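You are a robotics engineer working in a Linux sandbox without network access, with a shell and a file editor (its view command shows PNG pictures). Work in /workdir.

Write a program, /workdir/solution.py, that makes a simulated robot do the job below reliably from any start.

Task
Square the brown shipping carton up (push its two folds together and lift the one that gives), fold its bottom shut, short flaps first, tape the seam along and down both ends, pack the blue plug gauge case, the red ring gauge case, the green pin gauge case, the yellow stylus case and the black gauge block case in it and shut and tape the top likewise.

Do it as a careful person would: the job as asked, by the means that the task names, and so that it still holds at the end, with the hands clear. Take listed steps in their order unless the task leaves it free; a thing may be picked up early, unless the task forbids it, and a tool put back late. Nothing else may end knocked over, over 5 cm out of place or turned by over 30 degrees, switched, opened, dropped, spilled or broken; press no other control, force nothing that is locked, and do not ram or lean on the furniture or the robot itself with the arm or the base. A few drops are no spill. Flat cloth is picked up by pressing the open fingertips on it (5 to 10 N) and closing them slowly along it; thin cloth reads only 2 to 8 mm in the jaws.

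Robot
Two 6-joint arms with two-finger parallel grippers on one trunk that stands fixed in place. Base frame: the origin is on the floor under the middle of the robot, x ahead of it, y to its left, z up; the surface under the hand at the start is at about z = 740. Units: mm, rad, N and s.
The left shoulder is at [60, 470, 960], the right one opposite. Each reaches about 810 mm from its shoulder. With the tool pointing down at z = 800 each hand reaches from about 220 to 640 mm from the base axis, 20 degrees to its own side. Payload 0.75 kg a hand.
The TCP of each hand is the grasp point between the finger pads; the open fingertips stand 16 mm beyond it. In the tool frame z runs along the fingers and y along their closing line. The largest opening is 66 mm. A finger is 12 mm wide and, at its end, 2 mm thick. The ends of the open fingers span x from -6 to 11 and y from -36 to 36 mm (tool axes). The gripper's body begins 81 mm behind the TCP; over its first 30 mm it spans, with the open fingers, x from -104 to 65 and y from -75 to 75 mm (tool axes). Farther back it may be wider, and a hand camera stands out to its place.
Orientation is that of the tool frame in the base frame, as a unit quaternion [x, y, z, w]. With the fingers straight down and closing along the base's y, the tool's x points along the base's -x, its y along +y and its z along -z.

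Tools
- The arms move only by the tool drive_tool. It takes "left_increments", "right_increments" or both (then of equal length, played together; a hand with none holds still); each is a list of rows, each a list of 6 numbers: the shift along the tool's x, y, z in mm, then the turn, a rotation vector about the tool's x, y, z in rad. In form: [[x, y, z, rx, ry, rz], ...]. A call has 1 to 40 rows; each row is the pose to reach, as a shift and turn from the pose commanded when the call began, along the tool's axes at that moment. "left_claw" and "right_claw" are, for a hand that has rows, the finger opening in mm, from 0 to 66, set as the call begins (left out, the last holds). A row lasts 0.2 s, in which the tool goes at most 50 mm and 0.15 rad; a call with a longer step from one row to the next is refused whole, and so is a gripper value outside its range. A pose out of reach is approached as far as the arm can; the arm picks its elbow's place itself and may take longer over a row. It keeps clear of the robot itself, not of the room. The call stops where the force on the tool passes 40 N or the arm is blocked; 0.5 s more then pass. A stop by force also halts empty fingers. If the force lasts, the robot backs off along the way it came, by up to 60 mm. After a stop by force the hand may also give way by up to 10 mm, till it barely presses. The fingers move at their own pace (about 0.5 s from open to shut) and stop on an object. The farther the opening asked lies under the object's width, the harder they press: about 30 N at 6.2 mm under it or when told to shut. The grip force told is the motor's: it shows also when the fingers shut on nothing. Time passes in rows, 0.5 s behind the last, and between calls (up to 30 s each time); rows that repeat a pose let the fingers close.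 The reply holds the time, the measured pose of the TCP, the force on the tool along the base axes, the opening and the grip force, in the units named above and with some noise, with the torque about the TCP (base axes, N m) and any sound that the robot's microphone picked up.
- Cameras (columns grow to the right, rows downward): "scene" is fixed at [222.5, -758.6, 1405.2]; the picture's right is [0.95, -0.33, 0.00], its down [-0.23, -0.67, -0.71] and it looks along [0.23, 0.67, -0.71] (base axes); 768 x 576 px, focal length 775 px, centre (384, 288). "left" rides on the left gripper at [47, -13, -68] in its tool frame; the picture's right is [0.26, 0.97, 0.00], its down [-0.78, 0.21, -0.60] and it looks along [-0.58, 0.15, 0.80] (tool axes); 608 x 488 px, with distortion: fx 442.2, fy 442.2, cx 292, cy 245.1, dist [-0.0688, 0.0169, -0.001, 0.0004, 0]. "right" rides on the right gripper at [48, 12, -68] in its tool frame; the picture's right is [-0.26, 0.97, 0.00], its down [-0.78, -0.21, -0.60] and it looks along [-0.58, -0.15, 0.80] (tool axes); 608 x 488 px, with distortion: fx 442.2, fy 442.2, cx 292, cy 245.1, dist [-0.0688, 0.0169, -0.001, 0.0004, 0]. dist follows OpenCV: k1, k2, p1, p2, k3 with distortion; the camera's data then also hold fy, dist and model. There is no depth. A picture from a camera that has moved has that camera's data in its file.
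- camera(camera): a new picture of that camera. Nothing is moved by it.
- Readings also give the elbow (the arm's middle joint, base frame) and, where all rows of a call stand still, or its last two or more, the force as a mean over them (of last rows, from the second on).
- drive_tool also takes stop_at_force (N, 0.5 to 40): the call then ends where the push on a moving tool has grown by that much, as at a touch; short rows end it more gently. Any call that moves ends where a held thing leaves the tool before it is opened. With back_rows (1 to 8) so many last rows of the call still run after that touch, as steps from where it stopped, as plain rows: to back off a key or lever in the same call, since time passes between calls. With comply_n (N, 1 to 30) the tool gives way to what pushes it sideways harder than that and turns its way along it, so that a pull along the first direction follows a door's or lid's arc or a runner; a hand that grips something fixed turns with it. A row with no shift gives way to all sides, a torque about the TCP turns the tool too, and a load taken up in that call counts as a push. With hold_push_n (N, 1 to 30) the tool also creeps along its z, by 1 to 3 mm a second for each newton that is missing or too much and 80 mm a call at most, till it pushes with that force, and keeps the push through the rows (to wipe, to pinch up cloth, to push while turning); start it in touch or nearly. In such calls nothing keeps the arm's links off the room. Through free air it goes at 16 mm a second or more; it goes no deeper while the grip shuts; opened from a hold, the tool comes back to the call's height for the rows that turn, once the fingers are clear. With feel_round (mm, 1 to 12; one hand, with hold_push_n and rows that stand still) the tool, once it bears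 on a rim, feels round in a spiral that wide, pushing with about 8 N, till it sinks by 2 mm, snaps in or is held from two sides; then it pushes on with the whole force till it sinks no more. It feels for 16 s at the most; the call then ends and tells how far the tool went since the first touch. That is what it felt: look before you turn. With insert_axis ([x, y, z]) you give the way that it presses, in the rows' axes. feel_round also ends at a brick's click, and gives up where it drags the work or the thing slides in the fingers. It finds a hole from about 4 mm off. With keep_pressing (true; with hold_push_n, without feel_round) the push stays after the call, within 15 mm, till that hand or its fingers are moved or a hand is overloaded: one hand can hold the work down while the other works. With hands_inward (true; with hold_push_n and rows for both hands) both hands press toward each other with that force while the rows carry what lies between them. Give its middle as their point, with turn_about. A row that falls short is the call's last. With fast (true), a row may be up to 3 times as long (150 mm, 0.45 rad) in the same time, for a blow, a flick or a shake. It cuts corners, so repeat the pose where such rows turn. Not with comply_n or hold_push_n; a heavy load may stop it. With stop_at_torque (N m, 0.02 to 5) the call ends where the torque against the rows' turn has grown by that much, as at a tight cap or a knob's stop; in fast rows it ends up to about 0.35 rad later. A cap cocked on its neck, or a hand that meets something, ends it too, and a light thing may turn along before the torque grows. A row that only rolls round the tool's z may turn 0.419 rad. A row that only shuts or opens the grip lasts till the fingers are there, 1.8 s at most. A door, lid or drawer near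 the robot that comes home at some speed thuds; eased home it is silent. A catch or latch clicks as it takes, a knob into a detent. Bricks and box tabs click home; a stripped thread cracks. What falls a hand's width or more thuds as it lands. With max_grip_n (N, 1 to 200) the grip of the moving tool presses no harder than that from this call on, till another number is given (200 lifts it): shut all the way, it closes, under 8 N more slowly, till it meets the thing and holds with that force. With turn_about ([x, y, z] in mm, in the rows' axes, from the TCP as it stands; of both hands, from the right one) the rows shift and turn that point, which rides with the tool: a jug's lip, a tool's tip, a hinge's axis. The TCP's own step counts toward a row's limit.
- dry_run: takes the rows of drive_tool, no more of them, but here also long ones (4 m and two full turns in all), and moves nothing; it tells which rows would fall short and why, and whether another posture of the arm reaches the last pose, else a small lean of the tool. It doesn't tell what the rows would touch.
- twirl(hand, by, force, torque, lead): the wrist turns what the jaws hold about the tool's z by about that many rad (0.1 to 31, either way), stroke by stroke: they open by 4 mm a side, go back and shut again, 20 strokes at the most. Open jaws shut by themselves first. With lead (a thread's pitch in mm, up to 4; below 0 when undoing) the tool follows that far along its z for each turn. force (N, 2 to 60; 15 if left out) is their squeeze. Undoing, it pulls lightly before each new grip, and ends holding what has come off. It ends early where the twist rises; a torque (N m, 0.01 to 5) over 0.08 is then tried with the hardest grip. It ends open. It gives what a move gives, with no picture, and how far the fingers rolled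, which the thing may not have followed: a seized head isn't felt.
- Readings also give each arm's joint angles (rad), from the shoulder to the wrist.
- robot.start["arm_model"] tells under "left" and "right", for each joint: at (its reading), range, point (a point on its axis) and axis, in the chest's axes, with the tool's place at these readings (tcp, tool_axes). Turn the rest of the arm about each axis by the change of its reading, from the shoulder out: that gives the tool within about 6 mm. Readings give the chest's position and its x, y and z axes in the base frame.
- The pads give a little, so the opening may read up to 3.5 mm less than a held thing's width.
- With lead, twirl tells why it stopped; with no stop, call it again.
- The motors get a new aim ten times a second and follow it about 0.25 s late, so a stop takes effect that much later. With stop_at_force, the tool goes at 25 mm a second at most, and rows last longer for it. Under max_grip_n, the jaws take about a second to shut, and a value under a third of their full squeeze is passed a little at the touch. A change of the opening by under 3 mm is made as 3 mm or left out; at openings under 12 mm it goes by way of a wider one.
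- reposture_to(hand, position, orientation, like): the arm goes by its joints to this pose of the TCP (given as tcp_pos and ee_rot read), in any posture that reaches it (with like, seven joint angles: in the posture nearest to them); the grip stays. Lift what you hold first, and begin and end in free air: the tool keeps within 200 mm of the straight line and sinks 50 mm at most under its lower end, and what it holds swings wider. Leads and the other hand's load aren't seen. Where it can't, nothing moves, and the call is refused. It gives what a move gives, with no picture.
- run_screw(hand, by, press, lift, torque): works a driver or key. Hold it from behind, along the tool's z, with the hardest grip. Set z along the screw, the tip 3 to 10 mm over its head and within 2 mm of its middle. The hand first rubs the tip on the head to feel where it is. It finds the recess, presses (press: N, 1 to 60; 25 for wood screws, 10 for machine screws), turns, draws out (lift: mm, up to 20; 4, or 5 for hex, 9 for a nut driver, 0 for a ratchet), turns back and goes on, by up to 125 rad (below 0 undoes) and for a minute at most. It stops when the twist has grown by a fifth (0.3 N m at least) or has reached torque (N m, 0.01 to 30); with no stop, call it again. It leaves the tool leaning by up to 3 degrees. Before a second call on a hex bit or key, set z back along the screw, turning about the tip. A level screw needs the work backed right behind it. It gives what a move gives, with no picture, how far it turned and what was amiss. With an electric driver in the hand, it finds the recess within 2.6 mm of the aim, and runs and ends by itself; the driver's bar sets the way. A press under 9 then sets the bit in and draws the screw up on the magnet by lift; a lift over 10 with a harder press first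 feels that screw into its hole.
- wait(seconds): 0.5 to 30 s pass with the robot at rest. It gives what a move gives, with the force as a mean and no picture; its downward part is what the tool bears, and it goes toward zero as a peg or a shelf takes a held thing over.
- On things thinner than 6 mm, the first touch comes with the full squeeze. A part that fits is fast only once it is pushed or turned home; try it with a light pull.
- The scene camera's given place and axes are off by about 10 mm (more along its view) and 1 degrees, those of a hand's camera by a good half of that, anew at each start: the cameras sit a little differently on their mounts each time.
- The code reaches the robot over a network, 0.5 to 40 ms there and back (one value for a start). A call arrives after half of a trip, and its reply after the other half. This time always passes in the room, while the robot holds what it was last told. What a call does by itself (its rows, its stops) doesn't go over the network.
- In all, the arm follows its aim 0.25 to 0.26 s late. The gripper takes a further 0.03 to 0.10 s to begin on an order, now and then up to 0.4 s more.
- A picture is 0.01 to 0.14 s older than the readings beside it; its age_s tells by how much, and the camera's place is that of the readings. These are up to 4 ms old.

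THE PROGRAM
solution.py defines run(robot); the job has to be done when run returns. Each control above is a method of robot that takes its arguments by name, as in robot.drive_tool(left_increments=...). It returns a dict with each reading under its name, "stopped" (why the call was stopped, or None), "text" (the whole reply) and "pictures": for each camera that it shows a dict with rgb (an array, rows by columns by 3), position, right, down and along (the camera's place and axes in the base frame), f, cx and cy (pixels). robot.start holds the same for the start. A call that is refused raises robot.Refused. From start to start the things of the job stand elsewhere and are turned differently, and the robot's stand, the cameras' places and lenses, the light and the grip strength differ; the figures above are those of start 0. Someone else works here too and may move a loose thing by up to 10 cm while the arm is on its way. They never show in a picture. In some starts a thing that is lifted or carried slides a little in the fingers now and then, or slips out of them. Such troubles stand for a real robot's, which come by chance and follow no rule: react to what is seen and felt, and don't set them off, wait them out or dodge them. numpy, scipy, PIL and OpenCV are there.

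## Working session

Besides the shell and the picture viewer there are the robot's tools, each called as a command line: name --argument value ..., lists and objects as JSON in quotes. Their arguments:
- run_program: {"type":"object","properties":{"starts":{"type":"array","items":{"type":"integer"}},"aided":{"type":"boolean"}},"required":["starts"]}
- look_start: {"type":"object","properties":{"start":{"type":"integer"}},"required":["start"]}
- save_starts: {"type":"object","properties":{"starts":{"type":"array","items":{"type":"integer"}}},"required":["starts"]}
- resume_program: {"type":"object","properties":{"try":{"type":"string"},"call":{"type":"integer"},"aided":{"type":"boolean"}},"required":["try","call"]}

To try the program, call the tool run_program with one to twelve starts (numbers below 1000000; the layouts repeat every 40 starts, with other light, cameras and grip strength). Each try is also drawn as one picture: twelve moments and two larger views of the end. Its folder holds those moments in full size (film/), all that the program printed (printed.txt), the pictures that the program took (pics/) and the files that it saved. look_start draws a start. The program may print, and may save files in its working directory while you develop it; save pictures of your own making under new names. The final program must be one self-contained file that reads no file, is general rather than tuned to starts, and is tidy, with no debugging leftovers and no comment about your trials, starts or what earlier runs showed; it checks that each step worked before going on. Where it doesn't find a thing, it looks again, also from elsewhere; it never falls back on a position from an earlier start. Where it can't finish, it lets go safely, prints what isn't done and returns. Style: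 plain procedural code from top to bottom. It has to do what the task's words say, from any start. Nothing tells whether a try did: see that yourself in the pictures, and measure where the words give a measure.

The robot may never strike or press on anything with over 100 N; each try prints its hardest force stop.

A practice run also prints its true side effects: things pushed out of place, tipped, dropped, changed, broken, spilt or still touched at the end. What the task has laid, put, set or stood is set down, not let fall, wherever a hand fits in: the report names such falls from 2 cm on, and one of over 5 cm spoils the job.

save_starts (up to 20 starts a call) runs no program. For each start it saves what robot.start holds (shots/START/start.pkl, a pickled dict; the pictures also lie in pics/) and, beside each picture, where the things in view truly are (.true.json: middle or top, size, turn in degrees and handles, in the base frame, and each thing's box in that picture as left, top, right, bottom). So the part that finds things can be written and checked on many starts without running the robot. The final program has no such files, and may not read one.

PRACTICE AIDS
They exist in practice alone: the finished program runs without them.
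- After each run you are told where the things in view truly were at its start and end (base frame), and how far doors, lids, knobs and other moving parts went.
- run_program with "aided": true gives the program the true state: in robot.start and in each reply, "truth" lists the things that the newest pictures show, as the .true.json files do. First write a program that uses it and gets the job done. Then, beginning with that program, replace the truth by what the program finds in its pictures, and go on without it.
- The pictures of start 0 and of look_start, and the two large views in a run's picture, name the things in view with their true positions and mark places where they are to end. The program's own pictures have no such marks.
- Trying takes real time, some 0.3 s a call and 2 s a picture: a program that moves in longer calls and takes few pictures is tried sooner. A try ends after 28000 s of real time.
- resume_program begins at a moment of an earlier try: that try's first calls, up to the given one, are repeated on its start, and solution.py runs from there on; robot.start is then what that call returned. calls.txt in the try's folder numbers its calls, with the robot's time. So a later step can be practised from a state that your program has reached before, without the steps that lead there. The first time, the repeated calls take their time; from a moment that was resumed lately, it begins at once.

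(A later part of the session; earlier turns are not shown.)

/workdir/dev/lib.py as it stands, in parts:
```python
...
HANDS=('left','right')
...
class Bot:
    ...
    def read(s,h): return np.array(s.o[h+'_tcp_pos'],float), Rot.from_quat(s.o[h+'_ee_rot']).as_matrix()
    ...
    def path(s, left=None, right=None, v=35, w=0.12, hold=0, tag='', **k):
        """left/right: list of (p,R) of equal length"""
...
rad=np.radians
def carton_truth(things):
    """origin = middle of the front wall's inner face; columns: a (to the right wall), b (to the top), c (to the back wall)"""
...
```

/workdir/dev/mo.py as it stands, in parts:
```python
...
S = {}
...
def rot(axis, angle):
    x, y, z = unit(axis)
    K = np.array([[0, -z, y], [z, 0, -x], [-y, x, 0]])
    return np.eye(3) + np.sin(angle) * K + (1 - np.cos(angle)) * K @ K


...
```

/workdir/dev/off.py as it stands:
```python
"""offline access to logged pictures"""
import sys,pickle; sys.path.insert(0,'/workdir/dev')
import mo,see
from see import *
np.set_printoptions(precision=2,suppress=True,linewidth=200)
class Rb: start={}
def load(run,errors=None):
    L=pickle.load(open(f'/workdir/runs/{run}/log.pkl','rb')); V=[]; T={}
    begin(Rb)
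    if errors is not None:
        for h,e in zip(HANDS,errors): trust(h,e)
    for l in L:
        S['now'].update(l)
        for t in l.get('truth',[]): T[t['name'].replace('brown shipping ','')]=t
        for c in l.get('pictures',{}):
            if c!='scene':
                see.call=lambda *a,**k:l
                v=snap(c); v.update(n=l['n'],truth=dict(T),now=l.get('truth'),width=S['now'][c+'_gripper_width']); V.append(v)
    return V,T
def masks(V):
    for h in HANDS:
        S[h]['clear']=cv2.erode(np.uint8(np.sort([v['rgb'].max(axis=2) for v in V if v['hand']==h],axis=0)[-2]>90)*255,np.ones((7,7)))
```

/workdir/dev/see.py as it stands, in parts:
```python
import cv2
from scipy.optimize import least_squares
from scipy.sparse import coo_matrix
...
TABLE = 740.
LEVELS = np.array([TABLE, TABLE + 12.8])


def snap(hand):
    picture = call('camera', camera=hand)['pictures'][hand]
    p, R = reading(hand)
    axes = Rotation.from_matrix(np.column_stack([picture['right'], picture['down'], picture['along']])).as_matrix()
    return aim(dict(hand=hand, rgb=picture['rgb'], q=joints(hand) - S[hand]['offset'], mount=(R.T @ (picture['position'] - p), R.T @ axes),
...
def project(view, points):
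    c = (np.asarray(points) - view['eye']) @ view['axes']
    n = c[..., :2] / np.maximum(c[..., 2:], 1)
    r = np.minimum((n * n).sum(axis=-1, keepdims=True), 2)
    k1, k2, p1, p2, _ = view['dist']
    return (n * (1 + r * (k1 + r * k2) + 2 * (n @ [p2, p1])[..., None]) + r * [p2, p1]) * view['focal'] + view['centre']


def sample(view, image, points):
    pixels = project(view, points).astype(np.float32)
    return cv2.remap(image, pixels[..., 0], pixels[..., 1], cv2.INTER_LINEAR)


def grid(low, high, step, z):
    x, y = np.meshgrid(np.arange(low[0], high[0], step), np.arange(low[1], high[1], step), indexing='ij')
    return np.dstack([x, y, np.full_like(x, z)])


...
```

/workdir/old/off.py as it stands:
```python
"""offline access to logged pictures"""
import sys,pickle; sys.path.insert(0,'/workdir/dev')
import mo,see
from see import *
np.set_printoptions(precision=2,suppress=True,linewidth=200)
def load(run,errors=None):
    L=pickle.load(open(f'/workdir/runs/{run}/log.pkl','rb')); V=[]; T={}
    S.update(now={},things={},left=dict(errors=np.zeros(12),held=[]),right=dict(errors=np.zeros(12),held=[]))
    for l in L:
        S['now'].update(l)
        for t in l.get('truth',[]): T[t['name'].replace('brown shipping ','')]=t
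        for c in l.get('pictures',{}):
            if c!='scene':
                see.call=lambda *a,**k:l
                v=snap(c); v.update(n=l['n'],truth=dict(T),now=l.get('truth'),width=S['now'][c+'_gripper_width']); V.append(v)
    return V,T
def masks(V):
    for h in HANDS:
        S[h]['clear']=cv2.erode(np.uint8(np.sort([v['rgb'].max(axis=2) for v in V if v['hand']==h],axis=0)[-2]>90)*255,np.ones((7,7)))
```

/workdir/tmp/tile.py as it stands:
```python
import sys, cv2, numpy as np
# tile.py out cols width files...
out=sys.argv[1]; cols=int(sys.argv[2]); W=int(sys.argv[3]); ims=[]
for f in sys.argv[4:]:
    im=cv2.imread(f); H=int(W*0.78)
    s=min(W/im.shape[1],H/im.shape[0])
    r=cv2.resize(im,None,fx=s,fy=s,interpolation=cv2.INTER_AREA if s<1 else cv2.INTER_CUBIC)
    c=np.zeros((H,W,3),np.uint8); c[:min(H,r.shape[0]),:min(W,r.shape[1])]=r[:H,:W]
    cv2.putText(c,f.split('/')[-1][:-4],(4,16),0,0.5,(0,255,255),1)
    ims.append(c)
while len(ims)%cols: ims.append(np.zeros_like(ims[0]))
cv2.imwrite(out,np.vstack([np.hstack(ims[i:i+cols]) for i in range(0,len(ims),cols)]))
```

View /workdir/tmp/a.png

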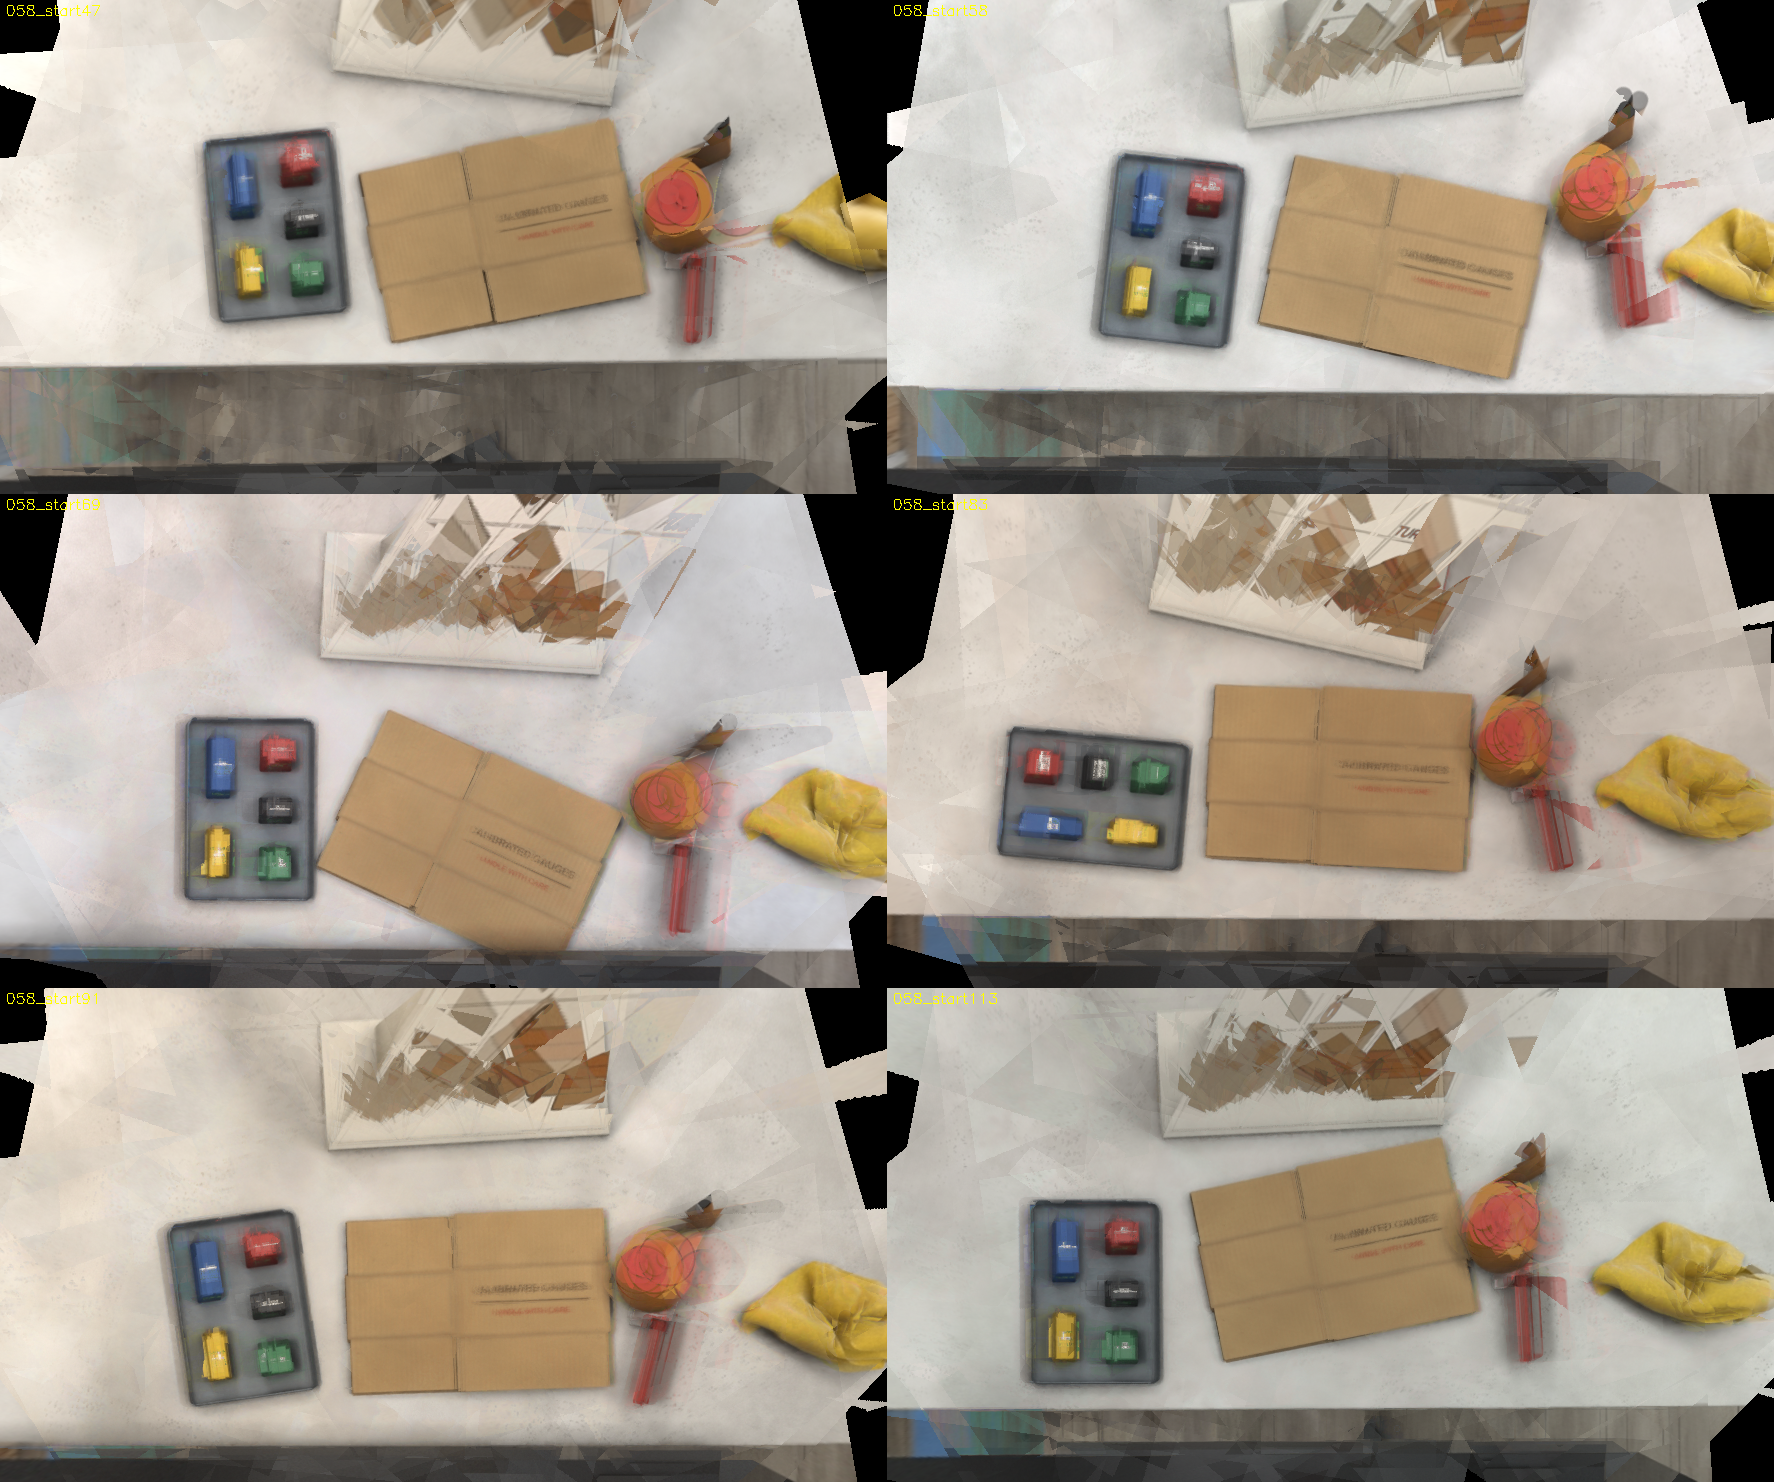

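```bash
cd /workdir
cat > tmp/col.py <<'E'
import sys,time,glob; sys.path.insert(0,'/workdir/dev')
from off import *
from lib import carton_truth
R={}
for f in sorted(glob.glob('/workdir/tmp/cal_05*.pkl')):
    run=f.split('cal_')[1][:-4]; E,P=pickle.load(open(f,'rb')); V,T=load(run,E); masks(V)
    C,Rc,_=carton_truth(list({**t,'name':('brown shipping ' if 'carton' in t['name'] and not t['name'].startswith('brown') else '')+t['name']} for t in T.values())); u=-Rc[:,0]; w=Rc[:,1]
    pts={'carton':[C+a*u+b*w+[0,0,9] for a in(-200,-100,20,80) for b in(-90,90)]}
    for k,t in T.items():
        A=rot(Z,rad(t.get('yaw',0)))
        if 'case' in k: pts[k[:5]]=[np.r_[t['centre'][:2],t['foot_top_z'][1]]+A@[0,s*(t['size'][1]/2-4),0] for s in(-1,1)]
        if 'tray' in k: pts['tray']=[np.r_[t['centre'][:2],744]+A@[a,b,0] for a in(-80,0,80) for b in(-120,120)]; pts['table']=[np.r_[t['centre'][:2],740]+[a,170,0] for a in(-80,0,80)]+[C+[a,b,-2] for a,b in((170,60),(-160,150))]
        if 'gun' in k:
            o=np.r_[t['centre'][:2],0]+A@[35,9,0]; pts['hub']=[o+[20,0,796],o+[-20,0,796]]; pts['roll']=[o+[a,b,794] for a,b in((45,0),(-45,0),(0,45),(0,-45))]; pts['handle']=[o+A@[-130,-26,785]]
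    pts['floor']=[[C[0]-260,y,740] for y in(-400,-200,0,200)]
    for h in HANDS:
        D={}
        for v in V:
            if v['hand']!=h: continue
            im=cv2.blur(v['rgb'],(3,3)); d={}
            for k,p in pts.items():
                p=np.array(p,float)[None]; c=sample(v,im,p)[0][sample(v,S[h]['clear'],p)[0]==255]
                if len(c): d[k]=np.median(c,axis=0)+1.
            for k in d: D.setdefault(k,[]).append(np.r_[np.log(d[k][0]/d[k][1]),np.log(d[k][1]/d[k][2]),d[k].max(),d[k].max()/np.percentile(im.max(axis=2),90)])
        wh=np.median(D['table'],axis=0); R.setdefault('white',[]).append(wh)
        for k in D: R.setdefault(k,[]).extend(np.array(D[k])-[wh[0],wh[1],0,0])
for k,a in R.items():
    a=np.array(a); print(k.ljust(7),len(a),*[np.percentile(a[:,i],[2,15,50,85,98]).round(2 if i!=2 else 0) for i in range(4)])
E
python3 tmp/col.py
```

```text
white   24 [-0.  -0.   0.   0.1  0.1] [-0.   0.   0.   0.1  0.1] [173. 191. 209. 220. 238.] [0.9 1.  1.  1.  1. ]
carton  206 [0.2 0.2 0.2 0.2 0.2] [0.3 0.3 0.3 0.3 0.3] [125. 154. 166. 185. 195.] [0.7 0.8 0.8 0.8 0.9]
blue    118 [-0.3 -0.3 -0.3 -0.2 -0.1] [-0.5 -0.4 -0.4 -0.3 -0.2] [107. 123. 142. 165. 188.] [0.5 0.6 0.7 0.8 0.9]
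red r   123 [0.2 0.4 0.6 0.8 0.8] [-0.1 -0.   0.   0.   0.1] [107. 123. 162. 184. 199.] [0.5 0.6 0.8 0.9 0.9]
green   143 [-0.5 -0.5 -0.3 -0.2 -0.1] [-0.   0.1  0.2  0.2  0.3] [ 88. 104. 122. 134. 152.] [0.5 0.5 0.6 0.6 0.7]
yello   139 [0.  0.1 0.1 0.1 0.2] [0.2 0.4 0.6 0.8 0.9] [116. 162. 192. 225. 245.] [0.6 0.8 0.9 1.1 1.1]
black   136 [-0.1 -0.  -0.  -0.   0.1] [-0.1 -0.  -0.  -0.   0. ] [ 58.  70.  93. 155. 196.] [0.3 0.3 0.4 0.7 1. ]
tray    168 [-0.1 -0.1 -0.1 -0.   0.1] [-0.1 -0.1 -0.1 -0.1 -0. ] [ 86. 102. 114. 131. 147.] [0.5 0.5 0.6 0.6 0.7]
table   184 [-0. -0.  0.  0.  0.] [-0. -0.  0.  0.  0.] [152. 187. 207. 229. 245.] [0.8 0.9 1.  1.  1.1]
floor   145 [-0.   0.   0.   0.1  0.1] [-0.  -0.   0.1  0.1  0.1] [ 25.  58. 108. 133. 159.] [0.1 0.3 0.5 0.6 0.7]
hub     75 [0.5 0.6 0.8 0.9 1. ] [-0.   0.   0.   0.1  0.1] [150. 178. 190. 209. 230.] [0.8 0.9 0.9 1.  1. ]
roll    83 [0.2 0.2 0.3 0.4 0.6] [0.1 0.3 0.5 0.7 0.8] [135. 166. 188. 209. 237.] [0.7 0.9 0.9 1.  1. ]
handle  77 [0.4 0.6 0.7 0.9 1. ] [-0.  -0.   0.   0.1  0.1] [145. 178. 192. 217. 232.] [0.8 0.9 0.9 1.  1.1]
```

```bash
cd /workdir; cat >> dev/see.py <<'E'


def tints(view):
    """Hue in degrees, colourfulness and lightness of each pixel, with the bare table as white."""
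    if 'tints' not in view:
        rgb = cv2.GaussianBlur(view['rgb'].astype(np.float32), (0, 0), 0.9) / S[view['hand']]['white']
        a, b = np.log((rgb[..., 0] + 8) / (rgb[..., 1] + 8)), np.log((rgb[..., 1] + 8) / (rgb[..., 2] + 8))
        light = rgb.max(axis=2)
        view['tints'] = np.degrees(np.arctan2(b, a)), np.hypot(a, b), light / max(np.percentile(light, 97), 190)
    return view['tints']


def patch(view, colour):
    """Where a picture shows this colour, and where it can be told at all."""
    hue, strength, light = tints(view)
    hues, strengths, lights = COLOURS[colour]
    mask = np.uint8((hue >= hues[0]) & (hue <= hues[1]) & (strength >= strengths[0]) & (strength <= strengths[1]) & (light >= lights[0]) & (light <= lights[1]))
    known = S[view['hand']]['clear'] // 255 if colour in ('black', 'grey', 'white') else np.uint8((light > 0.36) | (mask > 0))
    mask = cv2.morphologyEx(cv2.morphologyEx(mask & known, cv2.MORPH_OPEN, np.ones((2, 2))), cv2.MORPH_CLOSE, np.ones((5, 5)))
    if colour not in ('brown', 'white'):
        cv2.drawContours(mask, cv2.findContours(mask, cv2.RETR_EXTERNAL, cv2.CHAIN_APPROX_SIMPLE)[0], -1, 1, -1)
    return mask, cv2.erode(cv2.morphologyEx(known | mask, cv2.MORPH_OPEN, np.ones((5, 5))), np.ones((7, 7)), borderValue=0)


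def overview(views, colour, points):
    """For points in the room, the share of the views in which they have this colour."""
    votes = sum(sample(v, np.float32(np.dstack([m * k, k])), points) for v in views for m, k in [patch(v, colour)])
    return votes[..., 0] / np.maximum(votes[..., 1], 0.9)


def block(centre, axes, half):
    corners = np.array([[-1, -1], [1, -1], [1, 1], [-1, 1], ])
    return [centre + (np.insert(corners, k, s, axis=1) * half) @ axes.T for k in range(3) for s in (-1, 1)]


def rims(faces, n=12):
    """Points all round the rim of each face."""
    return np.array([f if len(f) > 4 else (f[:, None] + (np.roll(f, -1, axis=0) - f)[:, None] * np.arange(n)[:, None] / n).reshape(-1, 3) for f in faces])


def search(share, points, shape, yaws):
    """The place and turn at which a shape, seen from above, covers a colour best and has none of it round about."""
    step = points[1, 0, 0] - points[0, 0, 0]
    best = []
    for yaw in yaws:
        outline = rims(shape([0, 0, yaw]))[..., 1::-1] / step
        n = int(np.abs(outline).max()) + 8
        inside = np.zeros((2 * n + 1, 2 * n + 1), np.float32)
        for face in outline:
            cv2.fillPoly(inside, [np.int32(np.round(face + n))], 1)
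        around = cv2.dilate(inside, np.ones((13, 13))) - cv2.dilate(inside, np.ones((3, 3)))
        score = cv2.filter2D(np.float32(share), -1, inside / inside.sum() - around / around.sum(), borderType=cv2.BORDER_CONSTANT)
        best.append((score.max(), *points.reshape(-1, 3)[score.argmax(), :2], yaw))
    return np.array(max(best)[1:]), max(best)[0]


def fit(views, colour, shape, guess, spread):
    """Moves a shape till its outline lies on the outline of a colour. Returns its figures and the share of the outline that agrees."""
    maps = []
    for view in views:
        mask, known = patch(view, colour)
        far = cv2.distanceTransform(1 - (cv2.morphologyEx(mask, cv2.MORPH_GRADIENT, cv2.getStructuringElement(cv2.MORPH_CROSS, (3, 3))) & known), cv2.DIST_L2, 5)
        maps.append((view, np.minimum(far + 0.5, 200) * (1 - 2. * mask), known))

    def misses(x):
        points = rims(shape(guess + x * spread))
        return np.r_[np.concatenate([map_coordinates(far, project(v, points[on]).T[::-1], order=1, mode='nearest') for (v, far, _), on in zip(maps, chosen)]), x]

    x = np.zeros(len(guess))
    for scale in (25, 10, 4, 1.5, 1.5):
        points, chosen = rims(shape(guess + x * spread)), []
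        for view, _, known in maps:
            pixels = np.int32(np.round(project(view, points)))
            drawn = np.zeros_like(known)
            for face in pixels:
                cv2.fillPoly(drawn, [face], 1)
            rim = known & (1 - cv2.erode(drawn, np.ones((3, 3))))
            chosen.append(rim[np.clip(pixels[..., 1], 0, len(rim) - 1), np.clip(pixels[..., 0], 0, rim.shape[1] - 1)] > 0)
        if sum(on.sum() for on in chosen) < 12:
            return guess, 0.
        x = least_squares(misses, x, loss='cauchy', f_scale=scale, diff_step=None, max_nfev=8).x
    return guess + x * spread, np.mean(np.abs(misses(x)[:-len(x)]) < 3)


def level(x, z):
    return np.array([x[0], x[1], z]), rot(Z, x[2])


def flat_shape(x):
    return block(*level(x, TABLE + 5), np.array([130.5, 198, 5]))


def tray_shape(x):
    return block(*level(x, TABLE + 8), np.array([135, 95, 8]))


def case_shape(colour, floor=TABLE + 4):
    half = np.array(CASES[colour]) / 2
    return lambda x: block(*level(x, floor + half[2]), half)


def gun_faces(origin, axes):
    """The red parts of the tape gun, about the middle of its roll at the height of the handle's middle."""
    a = np.arange(48) * np.pi / 24
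    return block(origin + axes @ [-124, -26, 0], axes, np.array([64, 11, 15])) + [origin + np.c_[37 * np.cos(a), 37 * np.sin(a), 27 + 0 * a] @ axes.T]


def gun_shape(x):
    return gun_faces(*level(x, TABLE + 29))
E
python3 - <<'E'
s=open('/workdir/dev/see.py').read()
s=s.replace("from scipy.optimize","from scipy.ndimage import map_coordinates\nfrom scipy.optimize")
s=s.replace("""LEVELS = np.array([TABLE, TABLE + 12.8])
""","""LEVELS = np.array([TABLE, TABLE + 12.8])
CASES = dict(blue=(90, 36, 28), red=(48, 48, 30), green=(52, 48, 32), yellow=(75, 36, 26), black=(50, 40, 28))
ANY = (-180, 180)
COLOURS = dict(brown=((38, 72), (0.19, 9), (0.15, 9)), red=((-25, 22), (0.25, 9), (0.15, 9)), yellow=((69, 105), (0.25, 9), (0.2, 9)),
               green=((120, 180), (0.15, 9), (0.12, 9)), blue=((-150, -105), (0.22, 9), (0.15, 9)), black=(ANY, (0, 0.2), (0, 0.36)),
               grey=(ANY, (0, 0.25), (0.2, 0.68)), white=(ANY, (0, 0.12), (0.7, 9)))
""")
open('/workdir/dev/see.py','w').write(s)
E
cat > tmp/det.py <<'E'
import sys,time,glob; sys.path.insert(0,'/workdir/dev')
from off import *
from lib import carton_truth
np.set_printoptions(precision=1,suppress=True,linewidth=200)
def white(V):
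    for h in HANDS:
        px=np.vstack([v['rgb'][::8,::8].reshape(-1,3) for v in V if v['hand']==h]).astype(float)
        px=px[px.max(axis=1)<250]; px=px[px[:,2]>np.percentile(px[:,2],75)]
        w=np.median(px/px[:,1:2],axis=0); S[h]['white']=np.float32(w)
def wrap(a,p): return (a+p/2)%p-p/2
if __name__=='__main__':
  for run in sys.argv[1:]:
    E,P=pickle.load(open(f'/workdir/tmp/cal_{run}.pkl','rb')); V,T=load(run,E); masks(V); white(V); t0=time.time()
    C,Rc,_=carton_truth(list({**t,'name':t['name']} for t in T.values())); u=-Rc[:,0]; w=Rc[:,1]
    G=lambda z:grid((100,-900),(800,500),3.,z)
    out=run[4:]+' '
    wh=overview(V,'white',G(740.)); edge=100+3*np.argmax(wh[:,100:400].mean(axis=1)>0.35); out+=f'edge {edge} '
    g,s=search(overview(V,'brown',G(750.)),G(0.),flat_shape,rad(np.arange(-60,61,5))); x,q=fit(V,'brown',flat_shape,g,np.array([20,20,.2]))
    d=np.r_[x[:2],0]-(C-80*u); out+=f'flat s{s:.2f} q{q:.2f} {d@w:.1f} {d@u:.1f} {np.degrees(x[2]-np.arctan2(w[1],w[0])):.1f} |'
    t=T['red tape gun']; o=t['centre']+rot(Z,rad(t['yaw']))@[35,9,0]
    g,s=search(overview(V,'red',G(790.)),G(0.),gun_shape,rad(np.arange(-180,180,6))); x,q=fit(V,'red',gun_shape,g,np.array([20,20,.2]))
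    out+=f"gun s{s:.2f} q{q:.2f} {x[:2]-o[:2]} {np.degrees(x[2])-t['yaw']:.1f} |"
    t=T['grey outgoing tray']; g,s=search(overview(V,'grey',G(752.))*(G(0.)[...,0]>edge),G(0.),tray_shape,rad(np.arange(-90,90,3))); out+=f"tray s{s:.2f} {g[:2]-t['centre'][:2]} {wrap(np.degrees(g[2])-t['yaw']-90,180):.0f}\n      "
    for c in CASES:
        t=[t for k,t in T.items() if k.startswith(c) and 'case' in k][0]; Gc=grid(g-260,g+260,2.,744.+CASES[c][2])
        gg,s=search(overview(V,c,Gc)*(Gc[...,0]>edge),Gc,case_shape(c),rad(np.arange(-90,90,6))); x,q=fit(V,c,case_shape(c),gg,np.array([10,10,.2]))
        out+=f"{c} s{s:.2f} q{q:.2f} {x[:2]-t['centre'][:2]} {wrap(np.degrees(x[2])-t['yaw']-(90 if c!='black' else 0),90 if c=='red' else 180):.0f} |"
    print(out,'t%.0f'%(time.time()-t0),flush=True)
E
(python3 tmp/det.py 058_start{47,58,69,83,91,113} > tmp/o1 2>&1 & python3 tmp/det.py 056_start{27,7,22,9,13,15} > tmp/o2 2>&1; wait); cat tmp/o1 tmp/o2
```

```text
start47 edge 316 flat s0.91 q0.64 -2.4 -1.1 0.9 |gun s0.75 q0.95 [0.9 4.3] 0.7 |tray s0.70 [-11.   7.] 1
      blue s0.56 q0.91 [-8.8  6.8] -1 |red s0.38 q0.91 [-7.9  6.3] 0 |green s0.46 q0.95 [-7.5  4.6] 0 |yellow s0.63 q0.91 [-8.8  5.7] 0 |black s0.30 q0.52 [-4.8  8.1] 86 | t5
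start58 edge 274 flat s0.93 q0.65 1.7 -7.9 -0.2 |gun s0.70 q0.96 [ 0.9 -1.5] 0.4 |tray s0.77 [ 0. -1.] 0
      blue s0.62 q0.95 [ 3.1 -1.4] -1 |red s0.48 q0.94 [ 1.5 -1.9] -0 |green s0.51 q0.97 [ 3.3 -0.5] -0 |yellow s0.69 q0.93 [3.9 0.4] -1 |black s0.23 q0.47 [ 7.  -2.4] -90 | t5
start69 edge 184 flat s0.94 q0.65 4.3 -7.5 0.1 |gun s0.72 q0.95 [ 3.3 -3.1] 0.2 |tray s0.74 [ 5. -2.] 0
      blue s0.67 q0.95 [ 5.4 -2.9] -1 |red s0.52 q0.96 [ 4.5 -3.4] -1 |green s0.59 q0.99 [ 4.5 -2.6] 0 |yellow s0.72 q0.96 [ 5.1 -2.7] 0 |black s0.21 q0.45 [ 6.1 -1.3] 75 | t5
start83 edge 223 flat s0.90 q0.64 1.2 -7.8 -0.0 |gun s0.68 q0.90 [ 0.5 -1.8] 0.7 |tray s0.77 [ 2. -2.] -1
      blue s0.82 q0.93 [ 3.6 -1.7] -1 |red s0.65 q0.96 [ 2.5 -1.4] -0 |green s0.64 q0.96 [ 2.8 -1.7] 1 |yellow s0.81 q0.98 [ 1.8 -1.6] -0 |black s0.28 q0.46 [0.5 1.3] 81 | t5
start91 edge 184 flat s0.90 q0.64 -0.2 -4.6 0.3 |gun s0.71 q0.94 [2.5 0.1] 0.3 |tray s0.70 [-3.  1.] 1
      blue s0.71 q0.94 [-0.7  2.1] 0 |red s0.57 q0.96 [-0.3  1.2] 1 |green s0.59 q0.84 [0.3 0.5] -89 |yellow s0.71 q0.97 [-1.   2.1] 1 |black s0.23 q0.67 [-0.4  1.2] 2 | t5
start113 edge 229 flat s0.89 q0.65 8.4 -4.2 0.4 |gun s0.67 q0.93 [9.7 3.8] 0.8 |tray s0.68 [5. 3.] 0
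      blue s0.72 q0.98 [5.5 3.6] 0 |red s0.54 q0.92 [5.9 4.5] -0 |green s0.63 q0.97 [5.9 2.7] 1 |yellow s0.71 q0.93 [5.4 3.5] 0 |black s0.26 q0.51 [6.9 4.4] 77 | t5
start27 edge 403 flat s0.83 q0.61 2.6 -6.3 0.8 |gun s0.67 q0.89 [4.7 1.9] 1.2 |tray s0.39 [  205. -1085.] -9
      blue s0.00 q0.00 [ -117. -1391.] 84 |red s0.55 q0.00 [  357. -1281.] 0 |green s0.00 q0.00 [   25. -1305.] 84 |yellow s0.00 q0.26 [ 112.  -878.2] -80 |black s0.56 q0.49 [  117.1 -1076.9] 76 | t5
start7 edge 316 flat s0.93 q0.64 -4.3 -1.2 0.6 |gun s0.75 q0.89 [-2.6  5.4] 0.8 |tray s0.86 [-11.   4.] 1
      blue s0.64 q0.94 [-7.6  4.3] 1 |red s0.64 q0.93 [-8.7  4.7] -0 |green s0.61 q0.97 [-7.9  4.1] -0 |yellow s0.70 q0.91 [-8.8  4.9] 1 |black s0.26 q0.48 [-8.8  1.5] 16 | t6
start22 edge 274 flat s0.90 q0.68 1.3 -6.2 0.1 |gun s0.75 q0.97 [ 2.9 -0.8] 1.0 |tray s0.77 [0. 0.] 1
      blue s0.69 q0.92 [2.6 0.8] 0 |red s0.58 q0.87 [1.3 1.8] 2 |green s0.65 q0.68 [1.3 0.2] 85 |yellow s0.75 q0.97 [ 1.5 -0. ] 1 |black s0.42 q0.75 [ 1.7 -0. ] 1 | t5
start9 edge 271 flat s0.96 q0.57 0.9 -9.5 -0.6 |gun s0.69 q0.92 [-2.4 -7. ] -0.5 |tray s0.75 [ 2. -6.] 1
      blue s0.79 q0.98 [ 4.5 -2.8] -0 |red s0.65 q0.95 [ 5.  -3.2] -0 |green s0.60 q0.96 [ 2.4 -4.1] -0 |yellow s0.79 q0.95 [ 2.3 -3.4] 0 |black s0.38 q0.37 [  7.7 -21.7] 38 | t6
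start13 edge 280 flat s0.96 q0.61 9.4 0.8 0.3 |gun s0.75 q0.89 [11.8  1.6] 1.0 |tray s0.79 [8. 2.] -1
      blue s0.65 q0.94 [8.9 1.5] 0 |red s0.70 q0.93 [7.9 1.4] 1 |green s0.72 q0.94 [8.4 1.1] 1 |yellow s0.69 q0.93 [7.9 1.2] -0 |black s0.24 q0.27 [ -4.7 -16.4] 53 | t5
start15 edge 229 flat s0.94 q0.68 5.0 -6.9 -0.1 |gun s0.71 q0.94 [ 4.3 -1.4] 0.8 |tray s0.78 [ 5. -2.] 1
      blue s0.79 q0.97 [ 4.9 -2.7] 0 |red s0.71 q0.93 [ 5.4 -1.8] 1 |green s0.71 q0.98 [ 5.2 -2.2] -0 |yellow s0.77 q0.95 [ 5.8 -2.2] 0 |black s0.29 q0.69 [ 5.3 -2.2] 2 | t5
```

```bash
cd /workdir; cat > tmp/v1.py <<'E'
import sys; sys.path.insert(0,'/workdir/dev'); sys.path.insert(0,'/workdir/tmp')
from det import *
rows=[]
for run in ('058_start69','058_start83','056_start9'):
    E,P=pickle.load(open(f'/workdir/tmp/cal_{run}.pkl','rb')); V,T=load(run,E); masks(V); white(V)
    t=[t for k,t in T.items() if k.startswith('black')][0]; c=np.array(t['centre']); G=grid(c-55,c+55,.55,772.); r=[]
    for v in V:
        if sample(v,S[v['hand']]['clear'],G).mean()>240 and len(r)<9: r.append(sample(v,v['rgb'],G)[:200,:200][::-1,::-1,::-1])
    while len(r)<9: r.append(r[0]*0)
    rows.append(np.hstack(r))
    if run=='058_start83':
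        g,s=search(overview(V,'brown',grid((100,-900),(800,500),3.,750.)),grid((100,-900),(800,500),3.,0.),flat_shape,rad(np.arange(-60,61,5))); x,q=fit(V,'brown',flat_shape,g,np.array([20,20,.2]))
        o,A=level(x,0); out=[]
        for z in (742.,751.):
            G=grid((-150,-225),(150,225),.5,z)@A.T+o; st=[]
            for v in V:
                im=sample(v,v['rgb'],G).astype(np.float32); im[sample(v,S[v['hand']]['clear'],G)<255]=np.nan; st.append(im)
            m=np.nan_to_num(np.nanmedian(st,axis=0)).astype(np.uint8)[::-1,::-1,::-1].copy()
            cv2.rectangle(m,(54,39),(900-54,600-39),(255,0,0),1); out.append(m)
        big=np.hstack(out)
cv2.imwrite('/workdir/tmp/a.png',np.vstack(rows+[big]))
E
python3 tmp/v1.py 2>&1 | grep -v -i -e warn -e nanmed
```

```text
(no output)
```

View /workdir/tmp/a.png

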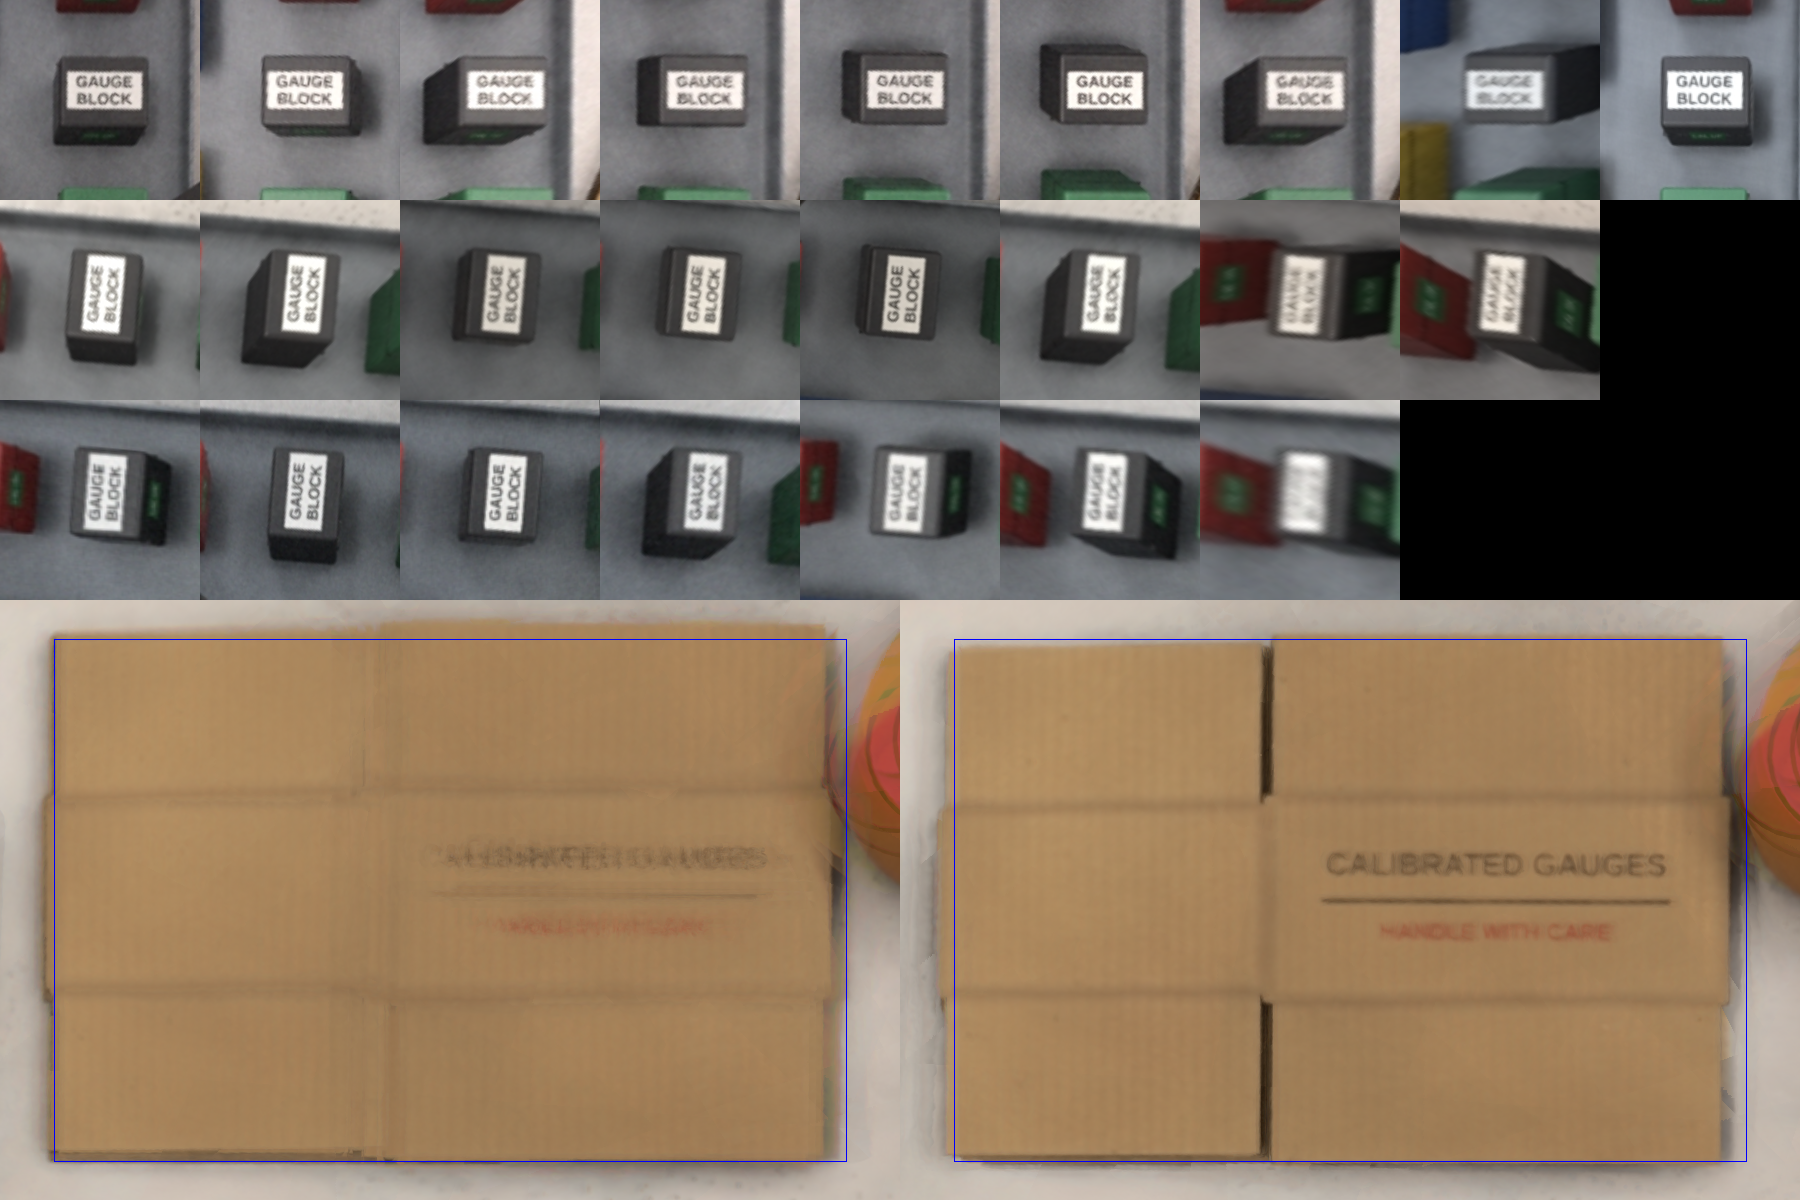

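```bash
cd /workdir; python3 - <<'E'
s=open('/workdir/dev/see.py').read()
s=s.replace("""black=(ANY, (0, 0.2), (0, 0.36)),
""","""black=(ANY, (0, 0.15), (0.62, 9)),
""")
s=s.replace("""    if colour not in ('brown', 'white'):
        cv2.drawContours(""","""    if colour == 'black':
        mask = dark_labels(mask, np.uint8((strength < 0.15) & (light < 0.58)))
    elif colour not in ('brown', 'white'):
        cv2.drawContours(""")
s=s.replace("""def overview(""","""def dark_labels(white, dark):
    \"\"\"The white labels that have a dark, colourless rim: the black case is known by its label.\"\"\"
    labels = np.zeros_like(white)
    for outline in cv2.findContours(white, cv2.RETR_LIST, cv2.CHAIN_APPROX_SIMPLE)[0]:
        if 100 < cv2.contourArea(outline) < 15000:
            label = cv2.fillConvexPoly(np.zeros_like(white), cv2.convexHull(outline), 1)
            if white[label > 0].mean() > 0.5 and dark[cv2.dilate(label, np.ones((7, 7))) > cv2.dilate(label, np.ones((3, 3)))].mean() > 0.85:
                labels |= label
    return labels


def overview(""")
s=s.replace("""    return block(*level(x, TABLE + 5), np.array([130.5, 198, 5]))
""","""    return block(*level(x, TABLE + 6), np.array([130, 193, 4.5])) + block(*level(x, TABLE + 6), np.array([50, 197, 4.5]))
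""")
s=s.replace("""    half = np.array(CASES[colour]) / 2
    return lambda""","""    half = np.array(CASES[colour]) / 2
    if colour == 'black':
        return lambda x: block(*level(x, floor + 2 * half[2]), np.array([21, 10.5, 0]))[-1:]
    return lambda""")
s+='''

def find(views, colour, shape, z, low, high, yaws=range(-90, 90, 6)):
    """Place and turn of a thing that lies between two corners, or None."""
    points = grid((max(low[0], S['edge'] - 140 * (colour == 'brown')), low[1]), high, 2.5, z)
    guess, score = search(overview(views, colour, points), points, shape, rad(yaws))
    x, agrees = fit(views, colour, shape, guess, np.array([15, 15, 0.2]))
    S['dbg'] = score, agrees
    return x if score > 0.25 and agrees > 0.55 else None


def find_card(views):
    """The leaflet that leans behind the work, by the thin dark line at its foot."""
    points = grid((S['edge'] + 300, -750), (S['edge'] + 540, 400), 2, TABLE + 2)
    lines = [np.where(cv2.erode(sample(v, patch(v, 'white')[1], points), np.ones((9, 9))) > 0, cv2.morphologyEx(
        sample(v, tints(v)[2], points), cv2.MORPH_BLACKHAT, np.ones((7, 1))), np.nan) for v in views]
    lines = np.nanmedian(lines + [np.zeros(points.shape[:2])], axis=0).clip(0, 0.1)
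    lines *= cv2.dilate(np.maximum(overview(views, 'brown', points), overview(views, 'grey', points)), np.ones((5, 5))) < 0.6
    x, score = search(lines, points, lambda x: block(*level(x, 0), np.array([1.5, 205, 0])), rad(np.arange(-20, 20, 1)))
    S['dbg'] = score, lines
    foot, axes = level(x, TABLE)
    return foot + axes @ [99, 0, 132], axes @ rot(Y, rad(37)), np.array([4, 215, 166])
'''
open('/workdir/dev/see.py','w').write(s)
E
cat > tmp/det2.py <<'E'
import sys; sys.path.insert(0,'/workdir/tmp')
from det import *
ims=[]
for run in sys.argv[2:]:
    E,P=pickle.load(open(f'/workdir/tmp/cal_{run}.pkl','rb')); V,T=load(run,E); masks(V); white(V); t0=time.time()
    C,Rc,_=carton_truth(list({**t,'name':t['name']} for t in T.values())); u=-Rc[:,0]; w=Rc[:,1]
    out=run[4:]+' '
    wh=overview(V,'white',grid((100,-800),(800,450),3.,740.)); S['edge']=edge=100+3*np.argmax(wh.mean(axis=1)>0.15); out+=f'edge {edge} '
    lo,hi=(100,-900),(800,500); A=[];B=[]
    f=lambda:f"s{S['dbg'][0]:.2f} q{S['dbg'][1]:.2f}"
    xf=find(V,'brown',flat_shape,750.,lo,hi); out+='flat '+f()
    t=T['red tape gun']; o=t['centre']+rot(Z,rad(t['yaw']))@[35,9,0]
    x=find(V,'red',gun_shape,790.,lo,hi,range(-180,180,6)); out+=' gun '+f(); A.append(o[:2]); B.append(x[:2]); gy=np.degrees(x[2])-t['yaw']
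    g=find(V,'grey',tray_shape,752.,lo,hi); out+=' tray '+f()
    if g is None: g=np.array(T['grey outgoing tray']['centre'])
    ys=[]
    for c in CASES:
        t=[t for k,t in T.items() if k.startswith(c) and 'case' in k][0]
        x=find(V,c,case_shape(c),744.+CASES[c][2],g-260,g+260); out+=f' {c} '+f()
        if x is not None: A.append(t['centre'][:2]); B.append(x[:2]); ys.append(wrap(np.degrees(x[2])-t['yaw']-(90 if c!='black' else 0),90 if c in('red','green') else 180))
    M,_=cv2.estimateAffinePartial2D(np.float32(B),np.float32(A),method=cv2.LMEDS); tr=lambda p:np.asarray(p)@M[:,:2].T+M[:,2]; dy=np.degrees(np.arctan2(M[1,0],M[0,0]))
    d=np.r_[tr(xf[:2]),0]-(C-80*u); out+=f'\n     flat {d@w:.1f} {d@u:.1f} {np.degrees(xf[2]-np.arctan2(w[1],w[0]))+dy:.1f} gunyaw {gy+dy:.1f} res {(tr(B)-A).ravel()} yaws {np.array(ys)+dy}'
    c,Ax,_=find_card(V); out+=f" card {S['dbg'][0]:.3f} {c[:2]} {np.degrees(np.arctan2(-Ax[0,1],Ax[1,1])):.0f} {T.get('parcel leaflet',{}).get('centre')} {T.get('parcel leaflet',{}).get('yaw')}"
    ims.append(np.uint8(S['dbg'][1][::-1,::-1][:120]*2500))
    print(out,'t%.0f'%(time.time()-t0),flush=True)
cv2.imwrite(sys.argv[1],np.vstack(ims))
E
(python3 tmp/det2.py tmp/a1.png 058_start{47,58,69,83,91,113} > tmp/o1 2>&1 & python3 tmp/det2.py tmp/a2.png 056_start{27,7,22,9,13,15} > tmp/o2 2>&1; wait); cat tmp/o1 tmp/o2; python3 tmp/tile.py tmp/a.png 2 800 tmp/a1.png tmp/a2.png
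```

```text
start47 edge 313 flat s0.92 q0.82 gun s0.73 q0.95 tray s0.64 q0.63 blue s0.61 q0.91 red s0.45 q0.91 green s0.51 q0.95 yellow s0.67 q0.91 black s0.76 q0.80
     flat -0.6 -0.7 0.1 gunyaw -0.2 res [ 0.2 -0.  -0.  -0.1 -0.4 -0.7  0.2 -0.1  0.2  0.7 -0.3  0.2] yaws [-1.7 -0.4 -0.8 -0.4 -1.1] card 0.005 [ 839.5 -256.3] -6 None None t6
start58 edge 271 flat s0.96 q0.76 gun s0.69 q0.96 tray s0.72 q0.69 blue s0.67 q0.95 red s0.55 q0.94 green s0.57 q0.90 yellow s0.72 q0.94 black s0.68 q0.74
     flat -0.5 -0.9 0.1 gunyaw 0.6 res [ 0.2 -0.   0.   0.1 -1.2 -0.3  0.4 -0.9  0.8  1.5 -0.2 -0.4] yaws [-0.9 -0.1  2.2 -1.1 -0.3] card 0.024 [ 785.3 -197.9] 7 None None t6
start69 edge 175 flat s0.96 q0.75 gun s0.71 q0.95 tray s0.67 q0.64 blue s0.72 q0.95 red s0.57 q0.96 green s0.63 q0.90 yellow s0.75 q0.96 black s0.68 q0.73
     flat -0.8 -0.4 0.4 gunyaw 0.3 res [-0.   0.1  0.4  0.3 -0.3 -0.  -0.3 -0.8  0.1  0.2  0.   0.2] yaws [-0.9 -0.7  2.4  0.3 -0. ] card 0.010 [ 689.8 -332.9] -4 [696.0, -212.0, 873.0] -93.0 t6
start83 edge 220 flat s0.86 q0.77 gun s0.67 q0.90 tray s0.74 q0.61 blue s0.84 q0.93 red s0.69 q0.96 green s0.70 q0.96 yellow s0.83 q0.98 black s0.79 q0.88
     flat -0.6 -0.8 0.1 gunyaw 0.9 res [-0.   0.1  0.6 -0.1 -0.5  0.4  0.4  0.  -0.8 -0.2  0.3 -0.2] yaws [-0.4 -0.   0.8  0.1 -0.1] card 0.008 [619.  301.7] 1 [736.0, -136.0, 873.0] -102.0 t6
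start91 edge 178 flat s0.86 q0.78 gun s0.70 q0.94 tray s0.63 q0.64 blue s0.74 q0.93 red s0.61 q0.96 green s0.64 q0.84 yellow s0.73 q0.97 black s0.82 q0.91
     flat -1.7 -0.1 0.1 gunyaw 0.0 res [ 0.   0.  -0.2  0.1 -0.3 -0.7  0.6 -0.6 -0.3  0.8  0.2  0.3] yaws [0.3 1.  0.8 1.  0.1] card 0.004 [ 629.2 -594.9] -11 [725.0, -219.0, 873.0] -87.0 t6
start113 edge 226 flat s0.91 q0.75 gun s0.67 q0.93 tray s0.61 q0.59 blue s0.76 q0.98 red s0.60 q0.92 green s0.66 q0.97 yellow s0.75 q0.93 black s0.71 q0.77
     flat -0.5 -1.0 0.0 gunyaw 0.4 res [-0.  -0.  -0.  -0.4 -0.1  0.4 -0.1 -0.4 -0.   0.3  0.3 -0. ] yaws [-0.  -0.8  0.5  0.1  0.3] card 0.008 [ 758.9 -198.5] 2 None None t6
start27 edge 178 flat s0.86 q0.75 gun s0.67 q0.89 tray s0.53 q0.30 blue s0.58 q0.94 red s0.51 q0.91 green s0.53 q0.72 yellow s0.57 q0.87 black s0.65 q0.66
     flat -0.6 -3.0 0.2 gunyaw 0.7 res [-0.4  0.3  0.8  0.9 -0.1  0.1  0.5 -2.6 -0.4  0.7 -0.4  0.5] yaws [ 0.4  1.1  1.2  0.2 -0.1] card 0.017 [579. 186.] -0 [644.0, -30.0, 873.0] -94.0 t6
start7 edge 175 flat s0.94 q0.81 gun s0.73 q0.89 tray s0.83 q0.52 blue s0.68 q0.94 red s0.70 q0.92 green s0.65 q0.79 yellow s0.72 q0.90 black s0.62 q0.68
     flat -0.5 -1.4 0.1 gunyaw 0.3 res [ 0.4  0.1  1.2 -0.8 -0.7 -0.7  0.1  0.1 -0.3  1.  -0.7  0.3] yaws [ 0.6 -0.6  1.   0.1 -1. ] card 0.009 [ 810. -252.] -0 None None t6
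start22 edge 178 flat s0.91 q0.83 gun s0.74 q0.97 tray s0.70 q0.55 blue s0.73 q0.92 red s0.64 q0.87 green s0.71 q0.96 yellow s0.78 q0.96 black s0.81 q0.87
     flat -1.1 -0.7 -0.0 gunyaw 0.9 res [ 0.1  0.1  1.1  0.1 -0.3  0.9 -0.7 -0.8 -0.2 -0.4 -0.1  0.1] yaws [ 0.4  1.7 -0.4  0.6  0.2] card 0.011 [ 797.  -157.7] -1 [782.0, -145.0, 873.0] -91.0 t6
start9 edge 262 flat s0.93 q0.80 gun s0.67 q0.92 tray s0.71 q0.60 blue s0.81 q0.98 red s0.69 q0.95 green s0.65 q0.96 yellow s0.82 q0.95 black s0.69 q0.74
     flat -1.4 -0.3 0.1 gunyaw 0.1 res [ 0.1  0.2  0.3 -0.1  0.4  0.4 -0.5 -0.2 -0.5 -0.4  0.1  0. ] yaws [0.4 0.3 0.2 0.8 0.4] card 0.003 [668.9 245.2] 3 None None t6
start13 edge 280 flat s0.97 q0.82 gun s0.76 q0.89 tray s0.74 q0.57 blue s0.69 q0.94 red s0.75 q0.93 green s0.75 q0.94 yellow s0.72 q0.93 black s0.56 q0.58
     flat -0.4 -1.0 -0.0 gunyaw 0.7 res [ 0.2  0.   0.8 -0.3 -0.6 -0.4 -0.   0.1 -0.2  0.1 -0.2  0.3] yaws [ 0.1  0.9  0.4 -0.4 -0.3] card 0.004 [ 821.  -210.3] 1 None None t6
start15 edge 223 flat s0.94 q0.83 gun s0.68 q0.94 tray s0.72 q0.62 blue s0.82 q0.97 red s0.72 q0.93 green s0.75 q0.99 yellow s0.80 q0.95 black s0.93 q0.99
     flat -0.5 -1.3 0.0 gunyaw 0.9 res [ 0.1  0.1 -0.3 -0.6  0.1  0.2 -0.4  0.1  0.3  0.1  0.3  0.2] yaws [0.5 1.  0.2 0.5 1.1] card 0.025 [ 740.2 -269.1] 11 [730.0, -249.0, 873.0] -79.0 t6
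```

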